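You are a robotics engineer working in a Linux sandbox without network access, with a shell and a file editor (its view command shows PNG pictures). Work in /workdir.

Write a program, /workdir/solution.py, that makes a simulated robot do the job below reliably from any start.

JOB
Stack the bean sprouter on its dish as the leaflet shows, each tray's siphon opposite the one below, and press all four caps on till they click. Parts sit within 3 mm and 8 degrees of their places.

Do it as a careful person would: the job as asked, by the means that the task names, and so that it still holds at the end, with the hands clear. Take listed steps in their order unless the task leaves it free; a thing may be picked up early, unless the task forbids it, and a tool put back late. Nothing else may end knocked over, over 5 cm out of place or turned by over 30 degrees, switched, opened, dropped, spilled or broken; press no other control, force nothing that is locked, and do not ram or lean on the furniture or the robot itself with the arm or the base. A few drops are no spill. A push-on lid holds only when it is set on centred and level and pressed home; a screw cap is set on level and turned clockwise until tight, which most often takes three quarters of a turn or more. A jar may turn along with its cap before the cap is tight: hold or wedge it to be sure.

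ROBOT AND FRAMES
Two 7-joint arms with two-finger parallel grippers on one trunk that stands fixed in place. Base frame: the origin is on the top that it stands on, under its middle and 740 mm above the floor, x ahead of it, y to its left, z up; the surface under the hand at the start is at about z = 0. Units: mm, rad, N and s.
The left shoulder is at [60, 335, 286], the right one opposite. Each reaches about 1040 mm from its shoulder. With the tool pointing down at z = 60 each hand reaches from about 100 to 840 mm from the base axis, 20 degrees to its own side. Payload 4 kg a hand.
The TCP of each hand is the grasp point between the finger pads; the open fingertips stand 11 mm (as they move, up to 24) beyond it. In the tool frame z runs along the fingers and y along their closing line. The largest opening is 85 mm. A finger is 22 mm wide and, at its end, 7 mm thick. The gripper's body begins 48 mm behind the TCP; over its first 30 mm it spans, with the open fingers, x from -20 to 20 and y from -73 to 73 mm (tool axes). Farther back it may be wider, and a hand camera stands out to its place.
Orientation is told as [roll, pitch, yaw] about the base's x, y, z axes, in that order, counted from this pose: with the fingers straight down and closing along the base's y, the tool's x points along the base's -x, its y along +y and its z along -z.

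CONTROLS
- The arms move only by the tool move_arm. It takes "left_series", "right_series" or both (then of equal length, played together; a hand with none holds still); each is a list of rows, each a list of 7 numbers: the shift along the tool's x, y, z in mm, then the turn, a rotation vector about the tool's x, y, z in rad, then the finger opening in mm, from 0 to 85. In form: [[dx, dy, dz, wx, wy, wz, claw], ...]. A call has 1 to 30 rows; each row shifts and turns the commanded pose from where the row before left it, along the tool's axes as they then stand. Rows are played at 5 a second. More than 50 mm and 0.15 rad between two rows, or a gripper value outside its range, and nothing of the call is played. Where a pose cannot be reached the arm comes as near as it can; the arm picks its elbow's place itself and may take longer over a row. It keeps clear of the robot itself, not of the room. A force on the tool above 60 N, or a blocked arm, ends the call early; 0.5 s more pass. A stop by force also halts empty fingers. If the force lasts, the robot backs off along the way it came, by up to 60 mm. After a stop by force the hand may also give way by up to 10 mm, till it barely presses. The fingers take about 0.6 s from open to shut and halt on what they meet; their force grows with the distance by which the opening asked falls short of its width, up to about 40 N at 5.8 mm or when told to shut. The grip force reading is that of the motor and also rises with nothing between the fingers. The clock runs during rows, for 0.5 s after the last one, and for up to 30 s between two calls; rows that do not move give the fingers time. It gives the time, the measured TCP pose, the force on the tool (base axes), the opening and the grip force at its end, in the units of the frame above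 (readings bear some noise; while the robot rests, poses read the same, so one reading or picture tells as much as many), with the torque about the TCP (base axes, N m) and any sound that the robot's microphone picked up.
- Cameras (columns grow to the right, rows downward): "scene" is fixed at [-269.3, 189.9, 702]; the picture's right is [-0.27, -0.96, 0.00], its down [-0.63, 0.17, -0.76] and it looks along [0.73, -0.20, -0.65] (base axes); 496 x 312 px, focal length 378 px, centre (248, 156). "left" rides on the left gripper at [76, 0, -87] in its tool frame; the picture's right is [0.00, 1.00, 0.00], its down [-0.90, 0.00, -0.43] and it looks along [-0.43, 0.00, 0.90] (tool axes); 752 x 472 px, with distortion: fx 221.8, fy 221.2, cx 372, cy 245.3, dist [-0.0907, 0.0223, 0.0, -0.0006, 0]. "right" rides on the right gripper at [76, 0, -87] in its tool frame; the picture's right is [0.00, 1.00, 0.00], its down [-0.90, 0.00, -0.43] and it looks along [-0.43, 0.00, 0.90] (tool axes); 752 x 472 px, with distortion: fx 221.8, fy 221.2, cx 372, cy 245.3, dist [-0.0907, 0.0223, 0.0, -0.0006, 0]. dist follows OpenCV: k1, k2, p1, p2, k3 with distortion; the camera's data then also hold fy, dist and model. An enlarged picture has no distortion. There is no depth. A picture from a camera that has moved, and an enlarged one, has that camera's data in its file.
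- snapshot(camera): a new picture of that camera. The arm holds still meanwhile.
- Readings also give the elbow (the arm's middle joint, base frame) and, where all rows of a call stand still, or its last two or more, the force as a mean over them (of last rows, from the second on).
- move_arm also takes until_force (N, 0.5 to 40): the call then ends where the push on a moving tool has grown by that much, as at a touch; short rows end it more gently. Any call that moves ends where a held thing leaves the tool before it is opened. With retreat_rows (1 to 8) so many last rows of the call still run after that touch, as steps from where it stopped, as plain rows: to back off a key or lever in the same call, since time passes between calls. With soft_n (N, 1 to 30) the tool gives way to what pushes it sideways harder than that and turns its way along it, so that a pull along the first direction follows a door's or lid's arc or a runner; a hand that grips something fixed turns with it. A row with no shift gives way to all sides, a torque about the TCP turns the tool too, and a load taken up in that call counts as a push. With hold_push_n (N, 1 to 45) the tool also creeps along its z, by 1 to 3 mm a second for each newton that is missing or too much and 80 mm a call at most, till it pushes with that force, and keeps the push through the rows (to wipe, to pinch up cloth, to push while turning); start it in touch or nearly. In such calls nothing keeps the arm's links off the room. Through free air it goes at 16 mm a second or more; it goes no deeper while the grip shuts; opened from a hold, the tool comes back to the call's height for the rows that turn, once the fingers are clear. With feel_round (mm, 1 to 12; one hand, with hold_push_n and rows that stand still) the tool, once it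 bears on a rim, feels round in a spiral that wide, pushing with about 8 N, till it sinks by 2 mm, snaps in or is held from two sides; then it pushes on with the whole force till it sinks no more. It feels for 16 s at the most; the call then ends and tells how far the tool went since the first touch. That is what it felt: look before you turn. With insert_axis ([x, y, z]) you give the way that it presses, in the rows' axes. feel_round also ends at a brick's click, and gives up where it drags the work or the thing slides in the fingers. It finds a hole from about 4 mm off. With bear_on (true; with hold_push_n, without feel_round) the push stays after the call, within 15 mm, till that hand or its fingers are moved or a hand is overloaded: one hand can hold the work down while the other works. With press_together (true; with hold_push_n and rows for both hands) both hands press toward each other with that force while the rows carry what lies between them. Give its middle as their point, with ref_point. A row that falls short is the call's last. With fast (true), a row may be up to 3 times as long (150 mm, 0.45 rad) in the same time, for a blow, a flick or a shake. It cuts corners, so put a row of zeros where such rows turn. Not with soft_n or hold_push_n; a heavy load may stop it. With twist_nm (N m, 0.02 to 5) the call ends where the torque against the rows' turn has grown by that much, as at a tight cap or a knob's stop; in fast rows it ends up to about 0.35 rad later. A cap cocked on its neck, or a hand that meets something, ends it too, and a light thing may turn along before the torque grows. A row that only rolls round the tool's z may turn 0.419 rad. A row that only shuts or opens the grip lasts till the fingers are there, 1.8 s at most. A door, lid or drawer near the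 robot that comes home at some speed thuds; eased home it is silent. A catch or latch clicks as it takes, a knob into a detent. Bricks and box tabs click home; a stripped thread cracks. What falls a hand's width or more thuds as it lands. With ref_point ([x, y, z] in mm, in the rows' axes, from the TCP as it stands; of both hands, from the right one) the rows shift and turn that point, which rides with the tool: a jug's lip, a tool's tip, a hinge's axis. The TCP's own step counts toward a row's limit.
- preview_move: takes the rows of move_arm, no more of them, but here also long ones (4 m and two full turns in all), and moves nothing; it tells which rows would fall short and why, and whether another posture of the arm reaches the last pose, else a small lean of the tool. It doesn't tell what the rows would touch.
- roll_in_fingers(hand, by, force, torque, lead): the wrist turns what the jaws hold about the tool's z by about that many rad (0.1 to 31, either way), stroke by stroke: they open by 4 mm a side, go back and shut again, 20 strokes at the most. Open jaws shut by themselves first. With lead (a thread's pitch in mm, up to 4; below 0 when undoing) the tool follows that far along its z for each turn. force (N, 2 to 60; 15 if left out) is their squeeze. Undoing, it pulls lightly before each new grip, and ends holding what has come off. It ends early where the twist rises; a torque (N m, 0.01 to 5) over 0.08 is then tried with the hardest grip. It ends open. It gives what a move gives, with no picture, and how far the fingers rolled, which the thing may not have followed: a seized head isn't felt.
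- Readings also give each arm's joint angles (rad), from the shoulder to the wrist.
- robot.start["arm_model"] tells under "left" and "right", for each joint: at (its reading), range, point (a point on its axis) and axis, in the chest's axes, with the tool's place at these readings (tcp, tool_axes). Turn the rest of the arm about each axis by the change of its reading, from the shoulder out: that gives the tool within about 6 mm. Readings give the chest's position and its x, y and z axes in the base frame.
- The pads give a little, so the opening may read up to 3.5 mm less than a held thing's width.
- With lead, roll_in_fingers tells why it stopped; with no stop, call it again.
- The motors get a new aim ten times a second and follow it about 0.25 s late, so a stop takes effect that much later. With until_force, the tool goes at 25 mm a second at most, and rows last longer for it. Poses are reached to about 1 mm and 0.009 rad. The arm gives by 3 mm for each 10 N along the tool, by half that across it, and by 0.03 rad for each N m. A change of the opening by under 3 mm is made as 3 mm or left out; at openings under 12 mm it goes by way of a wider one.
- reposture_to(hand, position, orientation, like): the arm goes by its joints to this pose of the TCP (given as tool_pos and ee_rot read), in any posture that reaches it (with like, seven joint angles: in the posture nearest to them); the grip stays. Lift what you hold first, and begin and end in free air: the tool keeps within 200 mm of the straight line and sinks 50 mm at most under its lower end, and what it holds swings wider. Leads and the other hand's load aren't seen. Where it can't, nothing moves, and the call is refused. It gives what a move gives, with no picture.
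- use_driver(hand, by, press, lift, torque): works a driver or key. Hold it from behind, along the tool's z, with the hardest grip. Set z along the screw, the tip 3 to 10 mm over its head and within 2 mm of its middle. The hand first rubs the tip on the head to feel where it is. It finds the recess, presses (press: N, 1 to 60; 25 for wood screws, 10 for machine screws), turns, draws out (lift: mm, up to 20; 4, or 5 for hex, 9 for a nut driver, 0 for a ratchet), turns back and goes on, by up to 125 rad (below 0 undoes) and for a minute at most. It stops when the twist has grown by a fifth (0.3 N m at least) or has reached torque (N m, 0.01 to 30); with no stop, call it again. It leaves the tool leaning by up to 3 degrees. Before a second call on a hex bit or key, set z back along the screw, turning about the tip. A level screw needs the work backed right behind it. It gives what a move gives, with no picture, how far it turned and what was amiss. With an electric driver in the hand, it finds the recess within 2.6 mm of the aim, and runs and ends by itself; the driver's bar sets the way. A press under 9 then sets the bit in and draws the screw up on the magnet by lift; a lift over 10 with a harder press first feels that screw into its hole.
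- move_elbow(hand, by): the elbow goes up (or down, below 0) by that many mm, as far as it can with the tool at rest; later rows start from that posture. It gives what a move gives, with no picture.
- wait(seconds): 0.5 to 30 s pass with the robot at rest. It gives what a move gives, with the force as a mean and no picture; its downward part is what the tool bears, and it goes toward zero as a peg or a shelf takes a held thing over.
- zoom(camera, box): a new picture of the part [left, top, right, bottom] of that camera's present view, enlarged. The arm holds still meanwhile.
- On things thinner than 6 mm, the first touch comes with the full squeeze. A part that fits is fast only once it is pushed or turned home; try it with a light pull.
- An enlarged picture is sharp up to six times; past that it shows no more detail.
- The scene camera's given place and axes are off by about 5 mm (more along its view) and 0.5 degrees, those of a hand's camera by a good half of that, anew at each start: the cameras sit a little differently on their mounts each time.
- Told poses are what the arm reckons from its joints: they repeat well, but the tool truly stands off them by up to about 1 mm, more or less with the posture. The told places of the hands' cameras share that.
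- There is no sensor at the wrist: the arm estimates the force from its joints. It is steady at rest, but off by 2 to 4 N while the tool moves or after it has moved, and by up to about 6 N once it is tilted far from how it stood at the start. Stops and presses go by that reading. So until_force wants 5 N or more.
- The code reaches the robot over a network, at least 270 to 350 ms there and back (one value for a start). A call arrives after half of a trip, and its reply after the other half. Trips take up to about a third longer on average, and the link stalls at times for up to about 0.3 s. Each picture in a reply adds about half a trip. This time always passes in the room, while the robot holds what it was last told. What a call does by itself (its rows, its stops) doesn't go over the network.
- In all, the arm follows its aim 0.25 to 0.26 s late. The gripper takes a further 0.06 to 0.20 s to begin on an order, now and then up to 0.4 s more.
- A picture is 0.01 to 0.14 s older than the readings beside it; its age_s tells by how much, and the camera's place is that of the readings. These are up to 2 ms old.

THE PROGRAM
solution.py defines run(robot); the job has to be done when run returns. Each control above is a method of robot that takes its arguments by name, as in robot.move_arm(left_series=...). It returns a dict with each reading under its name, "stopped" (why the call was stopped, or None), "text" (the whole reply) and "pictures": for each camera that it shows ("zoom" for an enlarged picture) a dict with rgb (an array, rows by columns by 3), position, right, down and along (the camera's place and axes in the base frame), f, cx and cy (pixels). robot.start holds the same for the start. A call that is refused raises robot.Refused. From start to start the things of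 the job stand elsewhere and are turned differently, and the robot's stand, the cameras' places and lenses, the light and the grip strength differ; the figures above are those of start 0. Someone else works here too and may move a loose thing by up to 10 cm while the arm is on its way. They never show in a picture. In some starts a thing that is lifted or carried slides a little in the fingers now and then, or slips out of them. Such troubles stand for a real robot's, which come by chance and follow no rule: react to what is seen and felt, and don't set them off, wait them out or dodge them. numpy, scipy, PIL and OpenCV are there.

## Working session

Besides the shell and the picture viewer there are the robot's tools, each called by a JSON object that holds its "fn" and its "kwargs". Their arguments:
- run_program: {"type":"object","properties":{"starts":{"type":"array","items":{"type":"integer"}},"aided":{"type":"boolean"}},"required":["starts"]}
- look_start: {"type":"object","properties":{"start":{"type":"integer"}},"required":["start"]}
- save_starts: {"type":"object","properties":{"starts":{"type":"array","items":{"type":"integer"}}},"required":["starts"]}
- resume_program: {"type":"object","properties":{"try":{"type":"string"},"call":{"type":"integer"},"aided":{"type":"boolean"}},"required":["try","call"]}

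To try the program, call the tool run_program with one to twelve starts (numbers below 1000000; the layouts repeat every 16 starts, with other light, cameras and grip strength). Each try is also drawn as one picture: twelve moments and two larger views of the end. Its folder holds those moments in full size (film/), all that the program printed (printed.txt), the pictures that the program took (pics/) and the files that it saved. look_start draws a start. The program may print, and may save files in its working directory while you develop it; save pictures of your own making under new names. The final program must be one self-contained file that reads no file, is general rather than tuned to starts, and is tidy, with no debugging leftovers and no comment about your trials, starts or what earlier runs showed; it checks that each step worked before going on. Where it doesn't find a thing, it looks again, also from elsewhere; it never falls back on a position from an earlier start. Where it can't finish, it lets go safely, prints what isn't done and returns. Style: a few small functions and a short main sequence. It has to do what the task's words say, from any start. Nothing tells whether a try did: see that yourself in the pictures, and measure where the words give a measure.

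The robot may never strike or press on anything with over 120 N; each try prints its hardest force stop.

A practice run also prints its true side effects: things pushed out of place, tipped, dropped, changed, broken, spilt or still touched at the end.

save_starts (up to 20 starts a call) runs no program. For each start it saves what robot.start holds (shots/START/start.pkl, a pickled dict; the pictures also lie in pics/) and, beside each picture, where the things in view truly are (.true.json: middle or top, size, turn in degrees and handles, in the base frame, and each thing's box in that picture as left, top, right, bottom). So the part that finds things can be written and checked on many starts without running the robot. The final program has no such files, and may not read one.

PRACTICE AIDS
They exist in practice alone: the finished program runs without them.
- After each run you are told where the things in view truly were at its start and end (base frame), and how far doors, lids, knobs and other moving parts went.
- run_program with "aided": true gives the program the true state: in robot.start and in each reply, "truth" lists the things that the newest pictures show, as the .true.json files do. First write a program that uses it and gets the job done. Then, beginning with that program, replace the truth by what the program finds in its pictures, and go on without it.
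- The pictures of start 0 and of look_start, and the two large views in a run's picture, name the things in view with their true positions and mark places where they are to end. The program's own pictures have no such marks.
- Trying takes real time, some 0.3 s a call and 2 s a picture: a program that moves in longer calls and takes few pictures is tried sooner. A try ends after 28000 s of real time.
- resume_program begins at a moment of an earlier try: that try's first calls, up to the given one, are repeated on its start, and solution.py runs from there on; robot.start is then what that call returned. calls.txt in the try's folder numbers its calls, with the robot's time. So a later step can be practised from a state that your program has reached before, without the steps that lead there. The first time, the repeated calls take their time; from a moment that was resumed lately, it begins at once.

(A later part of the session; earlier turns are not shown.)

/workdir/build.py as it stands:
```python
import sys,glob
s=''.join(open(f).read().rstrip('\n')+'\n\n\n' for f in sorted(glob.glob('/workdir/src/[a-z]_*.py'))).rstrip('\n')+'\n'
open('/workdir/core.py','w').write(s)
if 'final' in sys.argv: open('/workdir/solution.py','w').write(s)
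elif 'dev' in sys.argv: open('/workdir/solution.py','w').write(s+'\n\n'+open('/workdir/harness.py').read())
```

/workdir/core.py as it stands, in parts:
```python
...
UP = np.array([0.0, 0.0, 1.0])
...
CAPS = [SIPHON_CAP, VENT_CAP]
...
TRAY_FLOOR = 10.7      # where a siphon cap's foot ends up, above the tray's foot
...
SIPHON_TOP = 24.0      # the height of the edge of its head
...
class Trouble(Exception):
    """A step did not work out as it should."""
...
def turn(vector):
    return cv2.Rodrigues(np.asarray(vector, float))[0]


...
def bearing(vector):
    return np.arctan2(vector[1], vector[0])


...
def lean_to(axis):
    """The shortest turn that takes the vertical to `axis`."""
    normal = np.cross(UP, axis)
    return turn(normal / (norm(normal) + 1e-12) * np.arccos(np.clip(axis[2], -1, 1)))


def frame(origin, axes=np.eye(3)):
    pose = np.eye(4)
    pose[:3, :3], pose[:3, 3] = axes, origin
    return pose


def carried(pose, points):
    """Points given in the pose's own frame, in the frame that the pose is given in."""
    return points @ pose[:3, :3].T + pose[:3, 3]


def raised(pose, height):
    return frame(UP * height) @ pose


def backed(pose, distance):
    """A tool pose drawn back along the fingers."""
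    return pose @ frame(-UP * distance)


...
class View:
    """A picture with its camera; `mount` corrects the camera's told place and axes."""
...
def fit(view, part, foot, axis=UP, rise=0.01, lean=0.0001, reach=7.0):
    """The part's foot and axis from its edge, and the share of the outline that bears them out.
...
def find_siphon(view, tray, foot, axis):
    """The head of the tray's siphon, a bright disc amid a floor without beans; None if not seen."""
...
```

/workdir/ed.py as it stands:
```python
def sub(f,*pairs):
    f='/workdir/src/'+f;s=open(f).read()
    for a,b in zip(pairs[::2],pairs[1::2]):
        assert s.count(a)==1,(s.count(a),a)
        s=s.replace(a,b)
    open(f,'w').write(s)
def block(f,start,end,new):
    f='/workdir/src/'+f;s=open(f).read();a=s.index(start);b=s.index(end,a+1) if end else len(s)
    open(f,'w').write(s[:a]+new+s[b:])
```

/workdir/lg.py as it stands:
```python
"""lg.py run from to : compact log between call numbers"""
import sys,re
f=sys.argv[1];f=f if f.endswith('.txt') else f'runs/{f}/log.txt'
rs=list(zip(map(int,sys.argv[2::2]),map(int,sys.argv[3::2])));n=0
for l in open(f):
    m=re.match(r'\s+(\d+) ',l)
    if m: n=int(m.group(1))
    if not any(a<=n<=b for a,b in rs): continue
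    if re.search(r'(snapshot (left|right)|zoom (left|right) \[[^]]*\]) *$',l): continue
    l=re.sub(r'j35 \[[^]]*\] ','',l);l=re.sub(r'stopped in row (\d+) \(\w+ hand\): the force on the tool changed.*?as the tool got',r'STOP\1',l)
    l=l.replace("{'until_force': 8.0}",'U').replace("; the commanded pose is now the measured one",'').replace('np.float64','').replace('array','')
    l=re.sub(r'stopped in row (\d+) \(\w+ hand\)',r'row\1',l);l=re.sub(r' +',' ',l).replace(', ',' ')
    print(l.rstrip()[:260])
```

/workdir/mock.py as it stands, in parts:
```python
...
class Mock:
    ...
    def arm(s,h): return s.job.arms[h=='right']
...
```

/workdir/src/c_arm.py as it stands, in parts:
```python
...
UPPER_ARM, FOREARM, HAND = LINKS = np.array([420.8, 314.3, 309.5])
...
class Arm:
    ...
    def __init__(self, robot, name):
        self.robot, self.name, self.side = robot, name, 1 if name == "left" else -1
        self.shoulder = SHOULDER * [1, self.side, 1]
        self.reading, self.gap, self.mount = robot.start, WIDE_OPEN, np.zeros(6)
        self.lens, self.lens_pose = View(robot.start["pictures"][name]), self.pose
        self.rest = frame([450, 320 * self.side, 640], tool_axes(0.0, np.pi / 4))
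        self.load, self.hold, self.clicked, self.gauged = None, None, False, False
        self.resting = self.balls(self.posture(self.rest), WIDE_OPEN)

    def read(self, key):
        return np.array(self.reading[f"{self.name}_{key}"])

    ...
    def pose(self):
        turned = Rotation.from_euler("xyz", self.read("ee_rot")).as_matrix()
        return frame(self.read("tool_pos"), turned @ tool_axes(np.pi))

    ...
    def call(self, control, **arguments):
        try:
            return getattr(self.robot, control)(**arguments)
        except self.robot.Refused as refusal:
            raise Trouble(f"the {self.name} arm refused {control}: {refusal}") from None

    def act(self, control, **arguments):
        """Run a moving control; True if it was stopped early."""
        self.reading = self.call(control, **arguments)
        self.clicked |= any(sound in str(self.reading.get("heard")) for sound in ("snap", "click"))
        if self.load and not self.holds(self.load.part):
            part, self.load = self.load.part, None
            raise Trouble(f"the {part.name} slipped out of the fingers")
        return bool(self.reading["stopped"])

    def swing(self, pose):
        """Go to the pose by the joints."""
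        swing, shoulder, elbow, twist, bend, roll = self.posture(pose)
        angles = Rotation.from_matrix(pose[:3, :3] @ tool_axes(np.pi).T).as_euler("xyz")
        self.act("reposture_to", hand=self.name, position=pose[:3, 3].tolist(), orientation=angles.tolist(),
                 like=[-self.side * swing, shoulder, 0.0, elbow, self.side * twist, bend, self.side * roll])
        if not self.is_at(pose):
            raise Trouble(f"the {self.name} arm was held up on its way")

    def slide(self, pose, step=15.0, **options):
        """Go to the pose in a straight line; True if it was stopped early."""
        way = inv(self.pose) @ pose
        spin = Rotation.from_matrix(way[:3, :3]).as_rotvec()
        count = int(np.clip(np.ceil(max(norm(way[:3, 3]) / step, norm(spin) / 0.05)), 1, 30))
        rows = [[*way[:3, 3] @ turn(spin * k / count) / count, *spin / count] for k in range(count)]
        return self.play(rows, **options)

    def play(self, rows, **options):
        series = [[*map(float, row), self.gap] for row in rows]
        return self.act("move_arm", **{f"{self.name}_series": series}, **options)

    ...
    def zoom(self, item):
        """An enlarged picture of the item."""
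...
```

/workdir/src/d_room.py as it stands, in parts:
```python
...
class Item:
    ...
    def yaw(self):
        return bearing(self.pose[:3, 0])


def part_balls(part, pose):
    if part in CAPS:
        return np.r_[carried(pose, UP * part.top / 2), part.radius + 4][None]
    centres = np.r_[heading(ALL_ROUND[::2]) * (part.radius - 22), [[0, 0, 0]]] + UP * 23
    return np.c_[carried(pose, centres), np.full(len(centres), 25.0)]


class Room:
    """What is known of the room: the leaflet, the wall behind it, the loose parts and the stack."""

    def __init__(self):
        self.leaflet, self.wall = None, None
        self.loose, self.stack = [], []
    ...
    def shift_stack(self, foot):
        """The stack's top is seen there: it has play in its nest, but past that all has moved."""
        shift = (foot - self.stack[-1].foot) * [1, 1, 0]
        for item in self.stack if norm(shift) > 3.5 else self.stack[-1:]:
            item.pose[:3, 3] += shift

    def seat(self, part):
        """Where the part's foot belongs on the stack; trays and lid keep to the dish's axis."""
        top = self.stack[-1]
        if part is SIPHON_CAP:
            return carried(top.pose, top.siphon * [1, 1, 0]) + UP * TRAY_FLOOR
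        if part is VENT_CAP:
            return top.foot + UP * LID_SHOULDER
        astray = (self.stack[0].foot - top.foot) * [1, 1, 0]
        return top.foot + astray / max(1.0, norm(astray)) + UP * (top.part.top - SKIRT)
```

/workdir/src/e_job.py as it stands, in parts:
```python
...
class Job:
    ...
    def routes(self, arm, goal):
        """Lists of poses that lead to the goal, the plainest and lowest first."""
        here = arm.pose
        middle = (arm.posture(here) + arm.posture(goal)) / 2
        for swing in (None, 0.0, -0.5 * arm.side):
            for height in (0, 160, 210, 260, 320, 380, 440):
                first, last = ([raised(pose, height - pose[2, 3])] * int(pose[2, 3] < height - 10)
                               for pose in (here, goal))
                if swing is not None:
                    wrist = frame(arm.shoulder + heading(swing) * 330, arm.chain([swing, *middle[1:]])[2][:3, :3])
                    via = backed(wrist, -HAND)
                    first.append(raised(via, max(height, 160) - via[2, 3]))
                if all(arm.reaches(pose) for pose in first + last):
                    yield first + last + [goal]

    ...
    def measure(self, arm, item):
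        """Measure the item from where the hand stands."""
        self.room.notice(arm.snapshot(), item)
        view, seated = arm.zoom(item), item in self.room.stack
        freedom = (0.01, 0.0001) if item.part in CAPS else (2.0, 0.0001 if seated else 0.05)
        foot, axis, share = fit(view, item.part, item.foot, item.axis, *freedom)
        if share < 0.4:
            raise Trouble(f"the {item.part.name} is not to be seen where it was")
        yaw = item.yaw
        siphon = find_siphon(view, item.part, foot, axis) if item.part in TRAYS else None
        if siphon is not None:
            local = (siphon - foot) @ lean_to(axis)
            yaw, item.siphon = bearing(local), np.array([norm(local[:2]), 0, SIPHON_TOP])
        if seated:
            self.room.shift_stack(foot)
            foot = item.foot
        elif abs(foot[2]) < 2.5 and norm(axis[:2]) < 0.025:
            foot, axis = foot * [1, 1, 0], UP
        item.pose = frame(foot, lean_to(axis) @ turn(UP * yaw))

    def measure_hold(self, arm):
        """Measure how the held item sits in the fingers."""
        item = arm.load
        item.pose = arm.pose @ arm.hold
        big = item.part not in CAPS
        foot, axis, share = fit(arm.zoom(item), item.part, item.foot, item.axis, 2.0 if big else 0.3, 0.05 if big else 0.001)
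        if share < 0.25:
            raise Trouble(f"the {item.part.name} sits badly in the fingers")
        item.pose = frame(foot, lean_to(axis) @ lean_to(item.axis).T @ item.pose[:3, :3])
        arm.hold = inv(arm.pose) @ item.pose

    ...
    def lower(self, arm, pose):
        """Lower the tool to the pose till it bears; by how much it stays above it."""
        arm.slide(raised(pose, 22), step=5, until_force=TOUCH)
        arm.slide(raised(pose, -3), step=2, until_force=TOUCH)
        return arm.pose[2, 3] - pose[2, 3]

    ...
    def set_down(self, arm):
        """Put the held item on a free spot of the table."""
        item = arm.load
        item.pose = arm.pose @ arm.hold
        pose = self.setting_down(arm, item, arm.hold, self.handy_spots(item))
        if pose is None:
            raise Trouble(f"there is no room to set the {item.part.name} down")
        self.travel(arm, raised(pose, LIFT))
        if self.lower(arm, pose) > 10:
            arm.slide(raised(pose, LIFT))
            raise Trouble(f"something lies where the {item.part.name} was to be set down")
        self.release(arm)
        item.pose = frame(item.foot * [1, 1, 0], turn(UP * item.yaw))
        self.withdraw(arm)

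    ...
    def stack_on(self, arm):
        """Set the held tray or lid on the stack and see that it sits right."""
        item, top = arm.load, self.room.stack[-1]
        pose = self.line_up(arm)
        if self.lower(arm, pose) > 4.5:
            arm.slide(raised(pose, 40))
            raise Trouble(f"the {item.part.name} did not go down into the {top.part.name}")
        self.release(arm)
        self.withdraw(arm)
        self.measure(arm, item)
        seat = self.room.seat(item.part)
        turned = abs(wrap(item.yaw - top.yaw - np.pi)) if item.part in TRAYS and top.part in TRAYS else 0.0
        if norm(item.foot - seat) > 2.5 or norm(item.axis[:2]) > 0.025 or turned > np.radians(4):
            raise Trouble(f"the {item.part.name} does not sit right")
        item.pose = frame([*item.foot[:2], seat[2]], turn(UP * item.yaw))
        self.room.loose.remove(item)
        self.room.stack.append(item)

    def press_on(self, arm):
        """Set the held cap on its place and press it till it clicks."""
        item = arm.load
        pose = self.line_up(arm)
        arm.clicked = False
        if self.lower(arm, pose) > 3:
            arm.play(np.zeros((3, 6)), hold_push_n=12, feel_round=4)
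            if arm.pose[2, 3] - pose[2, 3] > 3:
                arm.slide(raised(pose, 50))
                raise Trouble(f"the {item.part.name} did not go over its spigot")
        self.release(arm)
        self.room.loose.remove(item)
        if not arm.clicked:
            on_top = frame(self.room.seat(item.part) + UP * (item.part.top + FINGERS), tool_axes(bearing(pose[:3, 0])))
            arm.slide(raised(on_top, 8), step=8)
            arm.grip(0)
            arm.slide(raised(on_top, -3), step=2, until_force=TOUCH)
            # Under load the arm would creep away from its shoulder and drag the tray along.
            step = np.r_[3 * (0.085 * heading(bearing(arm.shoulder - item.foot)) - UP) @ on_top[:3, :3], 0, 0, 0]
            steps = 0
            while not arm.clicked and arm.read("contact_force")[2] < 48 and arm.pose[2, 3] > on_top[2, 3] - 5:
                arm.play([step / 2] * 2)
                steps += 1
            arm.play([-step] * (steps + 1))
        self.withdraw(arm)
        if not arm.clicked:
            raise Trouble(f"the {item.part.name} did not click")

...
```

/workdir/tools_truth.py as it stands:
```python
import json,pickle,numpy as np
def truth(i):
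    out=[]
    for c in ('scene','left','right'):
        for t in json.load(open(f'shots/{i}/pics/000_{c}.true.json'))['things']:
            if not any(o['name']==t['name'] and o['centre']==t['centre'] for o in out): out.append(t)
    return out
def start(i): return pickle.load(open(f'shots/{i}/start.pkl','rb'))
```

```bash
cd /workdir && python3 - <<'E'
from ed import *
sub('c_arm.py',
'''        self.lens, self.lens_pose = View(robot.start["pictures"][name]), self.pose
''','''        self.lens, self.lens_pose, self.aim = View(robot.start["pictures"][name]), self.pose, self.pose
''',
'''    def act(self, control, **arguments):
        """Run a moving control; True if it was stopped early."""
        self.reading = self.call(control, **arguments)
''','''    def act(self, control, aim, **arguments):
        """Run a control that takes the commanded pose to `aim`; True if it was stopped early."""
        self.reading = self.call(control, **arguments)
        self.aim = self.pose if self.reading["stopped"] or "feel_round" in arguments else aim
''',
'''self.act("reposture_to", hand''','''self.act("reposture_to", pose, hand''',
'''        way = inv(self.pose) @ pose
''','''        way = inv(self.aim) @ pose
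''',
'''        series = [[*map(float, row), self.gap] for row in rows]
        return self.act("move_arm", **''','''        series, aim = [[*map(float, row), self.gap] for row in rows], self.aim
        for row in series:
            aim = aim @ frame(row[:3], turn(row[3:6]))
        return self.act("move_arm", aim, **''')
sub('e_job.py',
'''        for swing in (None, 0.0, -0.5 * arm.side):
            for height in (0, 160, 210, 260, 320, 380, 440):
''','''        for height in (0, 160, 210, 260, 320, 380, 440):
            for swing in (None, middle[0], 0.0, -0.5 * arm.side):
''',
'''via = backed(wrist, -HAND)
                    first.append(raised(via, max(height, 160) - via[2, 3]))''','''via = backed(wrist, -HAND)
                    first.append(raised(via, max(height, min(here[2, 3], goal[2, 3], 160)) - via[2, 3]))''',
'''        big = item.part not in CAPS
        foot, axis, share = fit(arm.zoom(item), item.part, item.foot, item.axis, 2.0 if big else 0.3, 0.05 if big else 0.001)
        if share < 0.25:
            raise Trouble(f"the {item.part.name} sits badly in the fingers")
        item.pose = frame(foot, lean_to(axis) @ lean_to(item.axis).T @ item.pose[:3, :3])
''','''        view = arm.zoom(item)
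        foot, axis, share = fit(view, item.part, item.foot, item.axis, 3.0, 0.001 if item.part in CAPS else 0.05, 10.0)
        if share < 0.25:
            raise Trouble(f"the {item.part.name} sits badly in the fingers")
        item.place(view, foot, axis)
''',
'''        yaw = item.yaw
        siphon = find_siphon(view, item.part, foot, axis) if item.part in TRAYS else None
        if siphon is not None:
            local = (siphon - foot) @ lean_to(axis)
            yaw, item.siphon = bearing(local), np.array([norm(local[:2]), 0, SIPHON_TOP])
        if seated:
            self.room.shift_stack(foot)
            foot = item.foot
        elif abs(foot[2]) < 2.5 and norm(axis[:2]) < 0.025:
            foot, axis = foot * [1, 1, 0], UP
        item.pose = frame(foot, lean_to(axis) @ turn(UP * yaw))
''','''        if seated:
            self.room.shift_stack(foot)
        level = item.foot[2] if seated else 0.0
        item.place(view, foot, axis)
        if seated or abs(foot[2]) < 2.5 and norm(axis[:2]) < 0.025:
            item.settle(level)
''',
'''        item.pose = frame(item.foot * [1, 1, 0], turn(UP * item.yaw))
''','''        item.settle(0.0)
''',
'''        item.pose = frame([*item.foot[:2], seat[2]], turn(UP * item.yaw))
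''','''        item.settle(seat[2])
''',
'''        if self.lower(arm, pose) > 3:''','''        if self.lower(arm, pose) > 4:''',
'''pose[2, 3] > 3:''','''pose[2, 3] > 4:''',
'''            steps = 0
            while not arm.clicked and arm.read("contact_force")[2] < 48 and arm.pose[2, 3] > on_top[2, 3] - 5:
                arm.play([step / 2] * 2)
                steps += 1
            arm.play([-step] * (steps + 1))
''','''            for steps in range(1, 14):
                arm.play([step / 2] * 2)
                if arm.clicked or arm.read("contact_force")[2] > 48 or arm.pose[2, 3] < on_top[2, 3] - 5:
                    break
            arm.play([-step] * (steps + 1))
''')
sub('d_room.py','''        return bearing(self.pose[:3, 0])
''','''        return bearing(self.pose[:3, 0])

    def place(self, view, foot, axis):
        """Take on the measured foot and axis, and the turn that the view shows a tray to have."""
        yaw = self.yaw
        siphon = find_siphon(view, self.part, foot, axis) if self.part in TRAYS else None
        if siphon is not None:
            local = (siphon - foot) @ lean_to(axis)
            yaw, self.siphon = bearing(local), norm(local[:2])
        self.pose = frame(foot, lean_to(axis) @ turn(UP * yaw))

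    def settle(self, level):
        """It stands upright at that level."""
        self.pose = frame([*self.foot[:2], level], turn(UP * self.yaw))
''','carried(top.pose, top.siphon * [1, 1, 0]) + UP * TRAY_FLOOR','carried(top.pose, np.array([top.siphon, 0, TRAY_FLOOR]))')
E
python3 build.py dev; cat mock.py
```

```text
import sys,time,pickle,glob,numpy as np
from core import *
import core
from tools_truth import start
np.set_printoptions(precision=2,suppress=True,linewidth=200)
class Mock:
    class Refused(Exception): pass
    def __init__(s,i):
        s.start=start(i%16);s.r={k:v for k,v in s.start.items() if k!='pictures'};s.n=0;s.job=None;s.minc=99;s.t=0
    def setp(s,h,T):
        s.r=dict(s.r);s.r[h+'_tool_pos']=T[:3,3].tolist();s.r[h+'_ee_rot']=Rotation.from_matrix(T[:3,:3]@tool_axes(np.pi).T).as_euler('xyz').tolist();s.n+=1;s.r['heard']=None
    def arm(s,h): return s.job.arms[h=='right']
    def move_arm(s,**k):
        h='left' if 'left_series' in k else 'right';a=s.arm(h);T=a.pose
        for r in k[h+'_series']: T=T@frame(r[:3],turn(r[3:6]))
        s.setp(h,T);g=r[6];s.r[h+'_finger_gap']=max(g,s.width);s.r['heard']='snap';s.t+=.8+.2*len(k[h+'_series'])
        if not a.reaches(T) and s.job.room.stack: print('   slide out of reach',h,T[:3,3],a.posture(T))
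        return s.r
    def reposture_to(s,hand,position,orientation,like):
        a=s.arm(hand);q=a.posture(a.pose)
        T=frame(position,Rotation.from_euler('xyz',orientation).as_matrix()@tool_axes(np.pi));s.setp(hand,T);s.t+=1.5+2.8*np.abs(a.posture(T)-q).max()
        if V: print('    swing',hand,np.round(position),a.posture(T))
        return s.r
def layout(i):
    f=glob.glob(f'runs/01[01]_start{16+i%16}/snaps.pkl')[0];S,T=pickle.load(open(f,'rb'));return [View(s['pic']) for s in S],T
V='-v' in sys.argv
def go(i,jitter=0):
    m=Mock(i);job=m.job=Job(m);m.width=0;views,T=layout(i)
    for a in job.arms: a.swing(frame([400,270*a.side,400],tool_axes(0.)))
    job.room.place_leaflet(views);ok=job.room.take_stock(views,job.todo);rng=np.random.default_rng(i)
    print('layout',i,'stock',ok,len(job.room.loose),job.room.stack[0].foot,end=' ')
    if jitter:
        for it in job.room.loose+job.room.stack:
            for _ in range(20):
                p=it.pose.copy();p[:2,3]+=rng.uniform(-jitter,jitter,2)
                if job.room.clearance(part_balls(it.part,p),[it])>8: it.pose=p;break
    def measure(arm,item,*a,**k):
        m.width=item.part.width or 0
        if arm.load: m.width=arm.load.part.width
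        if item.part in TRAYS and item.siphon is None: item.siphon=np.array([45,0,24.]);item.pose=frame(item.foot,turn(UP*rng.uniform(0,6.28)))
        if item.foot[2]>10 and item not in job.room.stack: item.pose[2,3]=job.room.seat(item.part)[2]
    job.measure=measure;job.measure_hold=lambda arm:None
    class Z: picture=None
    for a in job.arms: a.snapshot=lambda:None;a.zoom=lambda it:Z
    job.room.notice=lambda *a:None;job.survey=lambda *a:None
    core.fit_mount=lambda p,*a:(print('G%d'%len(p),end=' ') or np.zeros(6),0)
    sd=job.set_down
    def set_down(arm):
        it=arm.load;f=it.foot.copy();t=np.degrees(np.arccos(-arm.pose[2,2]));sd(arm);print(f'[{it.part.name[:6]} {arm.name[0]} {t:.0f} {f[:2].round()}>{it.foot[:2].round()}]',end=' ')
    job.set_down=set_down;t0=time.time()
    try:
        for part in LEAFLET_ORDER: job.add(part)
        for arm in job.arms: job.travel(arm,arm.rest)
    except Trouble as t: print('FAIL',t)
    print('calls',m.n,'sim %.0f cpu %.0f'%(m.t,time.time()-t0))
if __name__=='__main__':
    for i in [int(x) for x in sys.argv[1:] if x.isdigit()] or range(16): go(i,60 if i>=16 else 0)
```

```bash
cd /workdir && sed -i 's/item.siphon=np.array(\[45,0,24.\])/item.siphon=45.0/' mock.py && time python3 mock.py 6 12 15
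```

```text
layout 6 stock False 8 [185.45 -88.75   0.  ] G5 G5 [siphon r 0 [107.  72.]>[183.  33.]] [vent c l 12 [286. 358.]>[282. 297.]] calls 177 sim 486 cpu 8
layout 12 stock True 8 [482.92 -96.16   0.  ] G5 G5 [green  r 49 [973. -62.]>[ 711. -231.]] [yellow l 12 [709. -49.]>[678. -66.]] [siphon l 55 [1007.  153.]>[678. 132.]] calls 174 sim 466 cpu 8
layout 15 stock False 8 [506.19   3.3    0.  ] G5 G5 [green  r 12 [727. -96.]>[678. -99.]] [yellow l 49 [913. 226.]>[678.  66.]] [siphon l 42 [903.  14.]>[678.  99.]] calls 173 sim 464 cpu 9
real	0m32.606s
user	0m32.073s
sys	0m0.790s
```

{"fn": "run_program", "kwargs": {"starts": [9,10,11,12,13,14,15,16], "aided": true}}

```text
start 9: the program ran to its end; ended at 607 s after 293 calls; force stops 0; side effects: none; picture: runs/016_start9/film.png
truly, at the start (base frame, mm): drip dish middle [450.0, 52.0, 18.0], turned -120.0 degrees; sprouting tray middle [126.0, -176.0, 23.0], turned -111.0 degrees; sprouting tray middle [473.0, -247.0, 23.0], turned 107.0 degrees; sprouting tray middle [490.0, 293.0, 23.0], turned -115.0 degrees; sprouter lid middle [213.0, 189.0, 19.0], turned -130.0 degrees; siphon cap middle [377.0, -368.0, 11.0], turned 24.0 degrees; siphon cap middle [607.0, -376.0, 11.0], turned 39.0 degrees; siphon cap middle [474.0, 527.0, 11.0], turned -148.0 degrees; vent cap middle [515.0, 447.0, 9.0], turned 112.0 degrees; leaflet middle [674.0, 28.0, 133.0], turned -90.0 degrees
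truly, at the end (base frame, mm): drip dish middle [450.0, 52.0, 18.0], turned -120.0 degrees; sprouting tray middle [451.0, 52.0, 52.0], turned -59.0 degrees; sprouting tray middle [451.0, 51.0, 90.0], turned 120.0 degrees; sprouting tray middle [452.0, 50.0, 128.0], turned -60.0 degrees; sprouter lid middle [452.0, 50.0, 162.0], turned -176.0 degrees; vent cap middle [452.0, 50.0, 180.0], turned 67.0 degrees
[155] Trouble: the blue tray does not sit right.
[292] The sprouter is stacked and all four caps have clicked.

start 10: the program ran to its end; ended at 537 s after 261 calls; force stops 0; side effects: none; picture: runs/016_start10/film.png
truly, at the start (base frame, mm): drip dish middle [453.0, 6.0, 18.0], turned 0.0 degrees; sprouting tray middle [649.0, -106.0, 23.0], turned -86.0 degrees; sprouting tray middle [676.0, 115.0, 23.0], turned 79.0 degrees; sprouting tray middle [257.0, 140.0, 23.0], turned -25.0 degrees; sprouter lid middle [145.0, -101.0, 19.0], turned 13.0 degrees; siphon cap middle [759.0, -62.0, 11.0], turned -177.0 degrees; siphon cap middle [884.0, 194.0, 11.0], turned -141.0 degrees; siphon cap middle [286.0, -69.0, 11.0], turned 119.0 degrees; vent cap middle [43.0, 121.0, 9.0], turned 57.0 degrees; leaflet middle [527.0, 332.0, 133.0], turned 0.0 degrees
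truly, at the end (base frame, mm): drip dish middle [453.0, 7.0, 18.0], turned 0.0 degrees; sprouting tray middle [454.0, 6.0, 52.0], turned -46.0 degrees; sprouting tray middle [453.0, 6.0, 90.0], turned 135.0 degrees; sprouting tray middle [454.0, 7.0, 128.0], turned -44.0 degrees; sprouter lid middle [455.0, 8.0, 162.0], turned 73.0 degrees; vent cap middle [455.0, 8.0, 180.0], turned 11.0 degrees
[260] The sprouter is stacked and all four caps have clicked.

start 11: the program ran to its end; ended at 499 s after 244 calls; force stops 0; side effects: none; picture: runs/016_start11/film.png
truly, at the start (base frame, mm): drip dish middle [217.0, 103.0, 18.0], turned 113.0 degrees; sprouting tray middle [254.0, -285.0, 23.0], turned 154.0 degrees; sprouting tray middle [447.0, 37.0, 23.0], turned 18.0 degrees; sprouting tray middle [278.0, 338.0, 23.0], turned -82.0 degrees; sprouter lid middle [406.0, 539.0, 19.0], turned 1.0 degrees; siphon cap middle [527.0, -287.0, 11.0], turned -63.0 degrees; siphon cap middle [266.0, -106.0, 11.0], turned 1.0 degrees; siphon cap middle [496.0, 373.0, 11.0], turned -162.0 degrees; vent cap middle [271.0, 550.0, 9.0], turned 83.0 degrees; leaflet middle [682.0, 125.0, 133.0], turned -90.0 degrees
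truly, at the end (base frame, mm): drip dish middle [217.0, 103.0, 18.0], turned 113.0 degrees; sprouting tray middle [216.0, 102.0, 52.0], turned -164.0 degrees; sprouting tray middle [216.0, 101.0, 90.0], turned 21.0 degrees; sprouting tray middle [217.0, 101.0, 128.0], turned -155.0 degrees; sprouter lid middle [217.0, 101.0, 162.0], turned -105.0 degrees; vent cap middle [217.0, 101.0, 180.0], turned -4.0 degrees
[242] The sprouter is stacked and all four caps have clicked.

start 12: the program ran to its end; ended at 695 s after 299 calls; force stops 0; side effects: none; picture: runs/016_start12/film.png
truly, at the start (base frame, mm): drip dish middle [484.0, -98.0, 18.0], turned 3.0 degrees; sprouting tray middle [977.0, -59.0, 23.0], turned 85.0 degrees; sprouting tray middle [712.0, -52.0, 23.0], turned 95.0 degrees; sprouting tray middle [257.0, 140.0, 23.0], turned -25.0 degrees; sprouter lid middle [251.0, -44.0, 19.0], turned 4.0 degrees; siphon cap middle [1000.0, 156.0, 11.0], turned 12.0 degrees; siphon cap middle [547.0, 147.0, 11.0], turned -11.0 degrees; siphon cap middle [121.0, 79.0, 11.0], turned 99.0 degrees; vent cap middle [186.0, -162.0, 9.0], turned -122.0 degrees; leaflet middle [573.0, 310.0, 133.0], turned 6.0 degrees
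truly, at the end (base frame, mm): drip dish middle [484.0, -97.0, 18.0], turned 3.0 degrees; sprouting tray middle [484.0, -96.0, 52.0], turned 119.0 degrees; sprouting tray middle [486.0, -97.0, 90.0], turned -61.0 degrees; sprouting tray middle [485.0, -97.0, 128.0], turned 120.0 degrees; sprouter lid middle [251.0, -44.0, 19.0], turned 4.0 degrees; siphon cap middle [1000.0, 156.0, 11.0], turned 12.0 degrees; vent cap middle [186.0, -162.0, 9.0], turned -122.0 degrees
[64] Trouble: the green tray slipped out of the fingers.
[213] Trouble: the blue tray slipped out of the fingers.
[250] Trouble: no hand can get at the siphon cap.
[262] Trouble: no hand can get at the siphon cap.
[274] Trouble: no hand can get at the siphon cap.
[286] Trouble: no hand can get at the siphon cap.
[298] Trouble: no hand can get at the siphon cap.
[298] Giving up: the siphon cap could not be put on. Not put on: siphon cap, lid, vent cap.

start 13: the program ran to its end; ended at 559 s after 272 calls; force stops 0; side effects: none; picture: runs/016_start13/film.png
truly, at the start (base frame, mm): drip dish middle [211.0, 33.0, 18.0], turned -116.0 degrees; sprouting tray middle [249.0, -206.0, 23.0], turned 9.0 degrees; sprouting tray middle [579.0, -349.0, 23.0], turned -18.0 degrees; sprouting tray middle [471.0, 95.0, 23.0], turned -165.0 degrees; sprouter lid middle [324.0, 322.0, 19.0], turned 110.0 degrees; siphon cap middle [429.0, -144.0, 11.0], turned 63.0 degrees; siphon cap middle [207.0, -318.0, 11.0], turned 172.0 degrees; siphon cap middle [352.0, 128.0, 11.0], turned -19.0 degrees; vent cap middle [203.0, 461.0, 9.0], turned -167.0 degrees; leaflet middle [676.0, 3.0, 133.0], turned -90.0 degrees
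truly, at the end (base frame, mm): drip dish middle [211.0, 33.0, 18.0], turned -116.0 degrees; sprouting tray middle [211.0, 33.0, 52.0], turned -16.0 degrees; sprouting tray middle [210.0, 34.0, 90.0], turned 164.0 degrees; sprouting tray middle [210.0, 33.0, 128.0], turned -16.0 degrees; sprouter lid middle [211.0, 34.0, 162.0], turned 94.0 degrees; vent cap middle [211.0, 34.0, 180.0], turned 137.0 degrees
[270] The sprouter is stacked and all four caps have clicked.

start 14: the program ran to its end; ended at 571 s after 287 calls; force stops 0; side effects: none; picture: runs/016_start14/film.png
truly, at the start (base frame, mm): drip dish middle [447.0, 87.0, 18.0], turned -174.0 degrees; sprouting tray middle [542.0, -161.0, 23.0], turned 166.0 degrees; sprouting tray middle [701.0, 71.0, 23.0], turned -175.0 degrees; sprouting tray middle [245.0, 69.0, 23.0], turned -83.0 degrees; sprouter lid middle [302.0, -219.0, 19.0], turned 37.0 degrees; siphon cap middle [864.0, -107.0, 11.0], turned 50.0 degrees; siphon cap middle [863.0, 148.0, 11.0], turned -26.0 degrees; vent cap middle [106.0, -61.0, 9.0], turned 67.0 degrees; leaflet middle [536.0, 323.0, 133.0], turned -2.0 degrees
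truly, at the end (base frame, mm): drip dish middle [447.0, 87.0, 18.0], turned -174.0 degrees; sprouting tray middle [448.0, 88.0, 52.0], turned -151.0 degrees; sprouting tray middle [446.0, 88.0, 90.0], turned 29.0 degrees; sprouting tray middle [446.0, 86.0, 128.0], turned -151.0 degrees; sprouter lid middle [448.0, 86.0, 162.0], turned 82.0 degrees; vent cap middle [448.0, 86.0, 180.0], turned 112.0 degrees
[95] Trouble: the yellow tray slipped out of the fingers.
[286] The sprouter is stacked and all four caps have clicked.

start 15: the program ran to its end; ended at 610 s after 295 calls; force stops 0; side effects: none; picture: runs/016_start15/film.png
truly, at the start (base frame, mm): drip dish middle [505.0, 1.0, 18.0], turned -175.0 degrees; sprouting tray middle [729.0, -99.0, 23.0], turned -62.0 degrees; sprouting tray middle [915.0, 228.0, 23.0], turned 96.0 degrees; sprouting tray middle [210.0, 88.0, 23.0], turned 11.0 degrees; sprouter lid middle [293.0, -172.0, 19.0], turned -105.0 degrees; siphon cap middle [905.0, 11.0, 11.0], turned 97.0 degrees; siphon cap middle [608.0, 130.0, 11.0], turned 104.0 degrees; vent cap middle [89.0, -124.0, 9.0], turned 157.0 degrees; leaflet middle [570.0, 287.0, 133.0], turned -1.0 degrees
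truly, at the end (base frame, mm): drip dish middle [506.0, 1.0, 18.0], turned -175.0 degrees; sprouting tray middle [507.0, 1.0, 52.0], turned -30.0 degrees; sprouting tray middle [507.0, 1.0, 90.0], turned 149.0 degrees; sprouting tray middle [508.0, 0.0, 128.0], turned -31.0 degrees; sprouter lid middle [508.0, 1.0, 162.0], turned -60.0 degrees; vent cap middle [508.0, 1.0, 180.0], turned -158.0 degrees
[293] The sprouter is stacked and all four caps have clicked.

start 16: the program ran to its end; ended at 556 s after 273 calls; force stops 0; side effects: none; picture: runs/016_start16/film.png
truly, at the start (base frame, mm): drip dish middle [511.0, -67.0, 18.0], turned -102.0 degrees; sprouting tray middle [310.0, 173.0, 23.0], turned -155.0 degrees; sprouting tray middle [234.0, -140.0, 23.0], turned 18.0 degrees; sprouting tray middle [743.0, -140.0, 23.0], turned 155.0 degrees; sprouter lid middle [629.0, 161.0, 19.0], turned 144.0 degrees; siphon cap middle [142.0, 93.0, 11.0], turned 18.0 degrees; siphon cap middle [127.0, 10.0, 11.0], turned -93.0 degrees; siphon cap middle [931.0, -61.0, 11.0], turned 0.0 degrees; vent cap middle [908.0, -197.0, 9.0], turned -25.0 degrees; leaflet middle [478.0, -324.0, 133.0], turned 180.0 degrees
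truly, at the end (base frame, mm): drip dish middle [511.0, -67.0, 18.0], turned -102.0 degrees; sprouting tray middle [512.0, -67.0, 52.0], turned 165.0 degrees; sprouting tray middle [511.0, -68.0, 90.0], turned -16.0 degrees; sprouting tray middle [513.0, -67.0, 128.0], turned 164.0 degrees; sprouter lid middle [513.0, -67.0, 162.0], turned 99.0 degrees; vent cap middle [513.0, -67.0, 180.0], turned -5.0 degrees
[272] The sprouter is stacked and all four caps have clicked.
```

```bash
cd /workdir && python3 lg.py 016_start12 58 65 208 214 238 251 | cut -c1-330; echo; python3 lg.py 016_start14 90 96 | cut -c1-200
```

```text
 58 t136 repo r [741.4 -215.8 131.3] [-0. 0.2 -2.97] F [-1.7 -2.1 -0.1] g 85.1 0.0
 fit green tray from [ 761.97 -212.56 0. ] to [ 761.9 -212.85 0.47] axis [ 0.49 -0.04] share 1.00
 find_siphon (([ 771.92 -169.02 24.42]) (77.1) (44.96))
 61 t140 move r [747.9 -215.2 101.6] [-0. 0.21 -2.97] F [-0.9 0.3 1.6] g 38.3 0.1
 62 t143 move r [758.6 -213.5 47.8] [-0. 0.21 -2.97] F [-1.4 -0.1 0.3] g 38.3 0.1 U
 63 t145 move r [758.2 -213.4 48.7] [-0. 0.21 -2.97] F [-2.7 -0.9 1.2] g 20.0 35.5 tray [762 -211 23] y78 t0
 64 t147 move r [758.4 -213.2 100.3] [-0. 0.21 -2.97] F [-1.2 -1.3 1.4] g 0.0 26.2 row6: the held thing left the tool tray [762 -210 23] y78 t0
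!! Trouble: the green tray slipped out of the fingers.
> free_hands
 65 t148 move r [758.6 -213.1 100.4] [-0. 0.21 -2.97] F [-1.4 -0.9 1.1] g 12.1 0.0
 fit blue tray from [259.7 141.04 0. ] to [258.51 139.08 0.21] axis [ 0.13 -0.2 ] share 0.98
 find_siphon (([299.21 119.61 24.05]) (-25.6) (45.12))
 210 t440 move r [258.5 139.0 101.1] [0. 0. 2.62] F [-1.6 -1.3 -0.2] g 38.3 0.0
 211 t444 move r [258.8 139.1 46.8] [0. 0. 2.62] F [-0.3 -1.4 0.8] g 38.3 0.1 U
 212 t445 move r [258.6 139.2 46.6] [0. 0. 2.62] F [-1.5 -1.6 1.1] g 20.0 35.3
 213 t447 move r [258.8 138.8 102.3] [0. 0. 2.62] F [-0.2 -1.7 0.0] g 0.0 29.3 row7: the held thing left the tool tray [258 138 23] y-24 t0
!! Trouble: the blue tray slipped out of the fingers.
> free_hands
 214 t449 move r [258.7 138.7 102.0] [0. 0. 2.62] F [-0.2 -1.7 0.0] g 12.1 0.0
 238 t510 repo r [383.5 -43.2 197.0] [-0. 0. -2.42] F [-2.2 -1.4 -0.5] g 20.0 35.6 tray [383 -43 173] y48 t0
 239 t516 repo r [389.8 -234.3 252.0] [ 0. 0. -1.16] F [-0.5 -1.4 -0.3] g 20.0 35.4 tray [390 -234 228] y120 t0
 fit yellow tray from [487.09 -94.6 67.2 ] to [486.67 -98.37 67.16] axis [-0. -0.] share 0.91
 find_siphon None
 242 t519 repo r [485.7 -97.8 201.1] [ 0. -0. -1.16] F [-2.2 -1.2 0.0] g 20.0 35.9 tray [485 -97 177] y120 t0
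 243 zoom right [196 105 550 400] tray [485 -97 178] y120 t0
 fit blue tray from [485.77 -97.97 154.4 ] to [486.74 -98.61 155.75] axis [0.03 0.25] share 0.70
 find_siphon (([464.79 -59.74 179.59]) (119.5) (44.64))
> lower right [484.62 -97.66 150.65]
 244 t522 move r [485.2 -97.6 172.5] [-0. -0. -1.16] F [-1.1 -2.0 -0.5] g 20.0 35.6 U tray [485 -97 148] y120 t0
 245 t525 move r [485.4 -96.9 151.7] [ 0. -0. -1.16] F [-2.8 -1.0 6.5] g 20.0 35.5 U tray [485 -97 128] y120 t0
 short by 1.0
 246 t527 move r [485.5 -96.9 151.7] [ 0. -0. -1.16] F [-1.5 -0.5 0.0] g 32.0 0.1
 247 t529 move r [485.6 -97.3 201.9] [ 0. -0. -1.16] F [0.1 -1.9 -0.5] g 32.0 0.1
 248 t531 move r [485.9 -97.5 236.7] [ 0. -0. -1.16] F [-0.8 -0.9 -0.4] g 85.1 0.1
 fit blue tray from [486.47 -97.79 106.35] to [486.39 -98.79 105.19] axis [-0.08 0.61] share 0.99
 find_siphon (([464.05 -59.36 128.74]) (119.5) (45.32))
> take siphon cap[1007.39 153.46 0. ]
!! Trouble: no hand can get at the siphon cap.
> free_hands
> survey
 251 t540 repo r [450.0 -320.1 640.2] [ 0. 0.79 -3.14] F [-0.1 -1.9 -0.4] g 85.1 0.0

 fit yellow tray from [700.95 71.17 0. ] to [700.84 70.83 0.4 ] axis [ 0.2 -0.07] share 1.00
 find_siphon (([656.24 66.69 24.55]) (-174.7) (44.79))
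 92 t178 move l [701.0 70.9 101.2] [-0. 0. 2.88] F [1.6 0.2 0.0] g 38.0 0.2
 93 t182 move l [700.7 70.6 46.5] [-0. 0. 2.88] F [1.6 -0.4 1.9] g 37.7 0.1 U
 94 t184 move l [700.8 70.6 46.9] [-0. 0. 2.88] F [1.7 -0.6 1.4] g 20.0 43.9
 95 t186 move l [700.8 70.5 102.3] [-0. 0.01 2.88] F [1.7 -0.2 -0.4] g 0.0 35.4 row7: the held thing left the tool tray [699 71 23] y-175 t0
!! Trouble: the yellow tray slipped out of the fingers.
> free_hands
 96 t187 move l [700.7 70.5 102.3] [-0. 0. 2.88] F [1.5 -0.2 -1.1] g 11.9 0.1
```

```bash
cd /workdir && python3 lg.py 016_start9 138 156 | cut -c1-200; echo; python3 lg.py 016_start11 45 185 | grep "find_siph\|tray \[.*y-\?[0-9]* t\|^>" | sed 's/^ *\([0-9]*\) .* \(U\|g [0-9.]* [0-9.]*\) /\1 /' | cut -c1-120 | head -70
```

```text
 138 t267 move l [489.9 292.5 101.7] [-0. 0. 3.14] F [-1.0 -1.2 0.1] g 38.4 0.1
 139 t270 move l [490.0 292.9 46.7] [-0. 0. 3.14] F [0.4 -0.7 1.6] g 38.4 0.2 U
 140 t272 move l [490.0 292.9 46.8] [-0. 0. -3.14] F [0.5 -1.4 1.7] g 19.9 33.7
 141 t275 move l [489.8 292.5 117.3] [ 0. 0. -3.14] F [-0.6 -2.4 -0.8] g 19.9 34.4 tray [490 293 93] y-115 t0
> stack_on left
> line_up left
 142 t279 repo l [390.0 329.8 117.2] [ 0. 0. -2.16] F [-0.8 -0.4 0.9] g 19.9 33.6 tray [390 330 92] y-62 t0
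 143 t281 repo l [373.9 179.7 180.7] [ 0. 0. -2.16] F [0.4 -2.4 -1.6] g 19.9 34.2 tray [374 180 156] y-63 t0
 144 t284 repo l [280.2 57.0 252.5] [ 0. 0. -2.16] F [-0.2 -2.8 -1.5] g 19.9 33.2 tray [281 57 228] y-63 t0
 145 snapshot left tray [281 58 227] y-62 t0
 fit yellow tray from [450.93 51.37 67.2 ] to [450.87 50.27 67.85] axis [-0. 0.] share 0.88
 find_siphon None
 147 t287 repo l [450.7 51.3 201.6] [ 0. 0. -2.16] F [-2.3 -0.5 -1.2] g 19.9 33.6 tray [451 52 177] y-62 t0
 148 zoom left [198 108 547 401] tray [450 52 177] y-63 t0
 fit blue tray from [450.7 51.04 154.8 ] to [450.14 51.16 154.67] axis [-0.05 0.46] share 0.64
 find_siphon None
> lower left [451.09 50.96 152.23]
 149 t289 move l [450.8 51.1 174.1] [-0.01 0. -2.16] F [-2.2 -1.0 0.1] g 19.7 33.9 U tray [451 52 146] y-66 t1
 150 t293 move l [451.0 50.8 156.2] [-0. 0.01 -2.16] F [-0.9 -0.6 0.9] g 19.7 34.0 U STOP13 tray [451 51 128] y-66 t0
 short by 4.0
 151 t294 move l [450.6 51.4 155.8] [ 0. 0.01 -2.16] F [0.3 -1.4 0.0] g 31.9 0.1
 152 t296 move l [450.7 51.5 206.2] [ 0. 0.01 -2.16] F [0.2 -2.2 -0.6] g 31.9 0.0
 153 t297 move l [450.8 52.1 241.0] [-0. 0.01 -2.16] F [-0.1 -1.5 -0.1] g 85.2 0.0
 fit blue tray from [450.41 50.96 109.27] to [451.11 50.87 104.99] axis [0.06 0.15] share 1.00
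 find_siphon (([469.4  9.87 129.07]) (-66.0) (44.9))
!! Trouble: the blue tray does not sit right.
> free_hands
> survey
 156 t304 repo l [399.9 270.6 400.5] [-0. 0. -3.14] F [-0.7 -2.5 0.3] g 85.2 0.1

 find_siphon (([ 213.16 -264.5  24.04]) (153.6) (44.87))
49 tray [254 -286 93] y154 t0
> stack_on left
> line_up left
50 tray [473 27 100] y-162 t0
51 tray [391 331 93] y-118 t0
52 tray [312 179 119] y-144 t0
53 tray [181 107 138] y-169 t0
54 tray [51 117 153] y165 t0
 55 snapshot left tray [51 117 152] y165 t0
57 tray [217 102 102] y-165 t0
 find_siphon None
> lower left [216.86 102.88 74.86]
59 tray [217 103 72] y-165 t0
60 STOP13 tray [217 103 54] y-165 t2
61 tray [218 103 52] y-165 t0
 find_siphon (([173.41 91.5  53.38]) (-165.2) (45.28))
> take siphon cap[ 261.6 -105.57 0. ]
> press_on left
> line_up left
 find_siphon (([172.97 91.36 53.3 ]) (-165.0) (45.54))
> lower left [173.07 91.76 70.11]
78 STOP13 tray [217 103 52] y-165 t0 | cap [173 91 52] y0 t1
> take yellow tray[441.96 37.39 0. ]
 find_siphon (([489.89 51.21 24.34]) (18.1) (45.09))
97 tray [447 38 92] y18 t0
> stack_on right
> line_up right
98 tray [246 -65 190] y15 t0
 99 snapshot right tray [247 -65 190] y15 t0
 100 zoom right [122 5 321 217] tray [247 -65 189] y15 t0
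 find_siphon None
101 tray [216 103 139] y15 t0
 find_siphon (([259.19 113.94 140.88]) (14.1) (44.64))
> lower right [216.98 103.3 113.86]
103 tray [217 104 111] y16 t0
104 tray [217 104 90] y16 t0
 find_siphon (([259.92 117.14 91.01]) (16.2) (44.8))
> take siphon cap[499.04 369.23 0. ]
> press_on left
> line_up left
 find_siphon None
> lower left [259.19 117.22 108.38]
125 STOP13 tray [216 104 90] y17 t0 | cap [259 117 90] y0 t0
> take blue tray[273.31 335.18 0. ]
 find_siphon (([284.26 293.68 24.27]) (-81.9) (44.92))
148 tray [277 338 23] y-82 t0
149 tray [277 338 94] y-82 t0
> stack_on right
> line_up right
150 tray [190 202 211] y-122 t0
151 tray [110 -29 228] y-163 t0
 152 snapshot right tray [110 -29 227] y-163 t0
 find_siphon None
154 tray [216 104 177] y-163 t0
 155 zoom right [194 105 546 400] tray [217 104 178] y-163 t0
 find_siphon None
> lower right [216.94 103.68 151.27]
156 tray [217 104 148] y-163 t0
157 tray [217 104 128] y-163 t0
 find_siphon (([173.87 91.55 129.66]) (-163.8) (44.93))
> take siphon cap[ 531.16 -286.47 0. ]
> press_on right
> line_up right
 find_siphon (([173.9  91.25 129.72]) (-163.3) (45.04))
> lower right [173.63 90.6 146.59]
185 tray [216 105 90] y17 t0
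```

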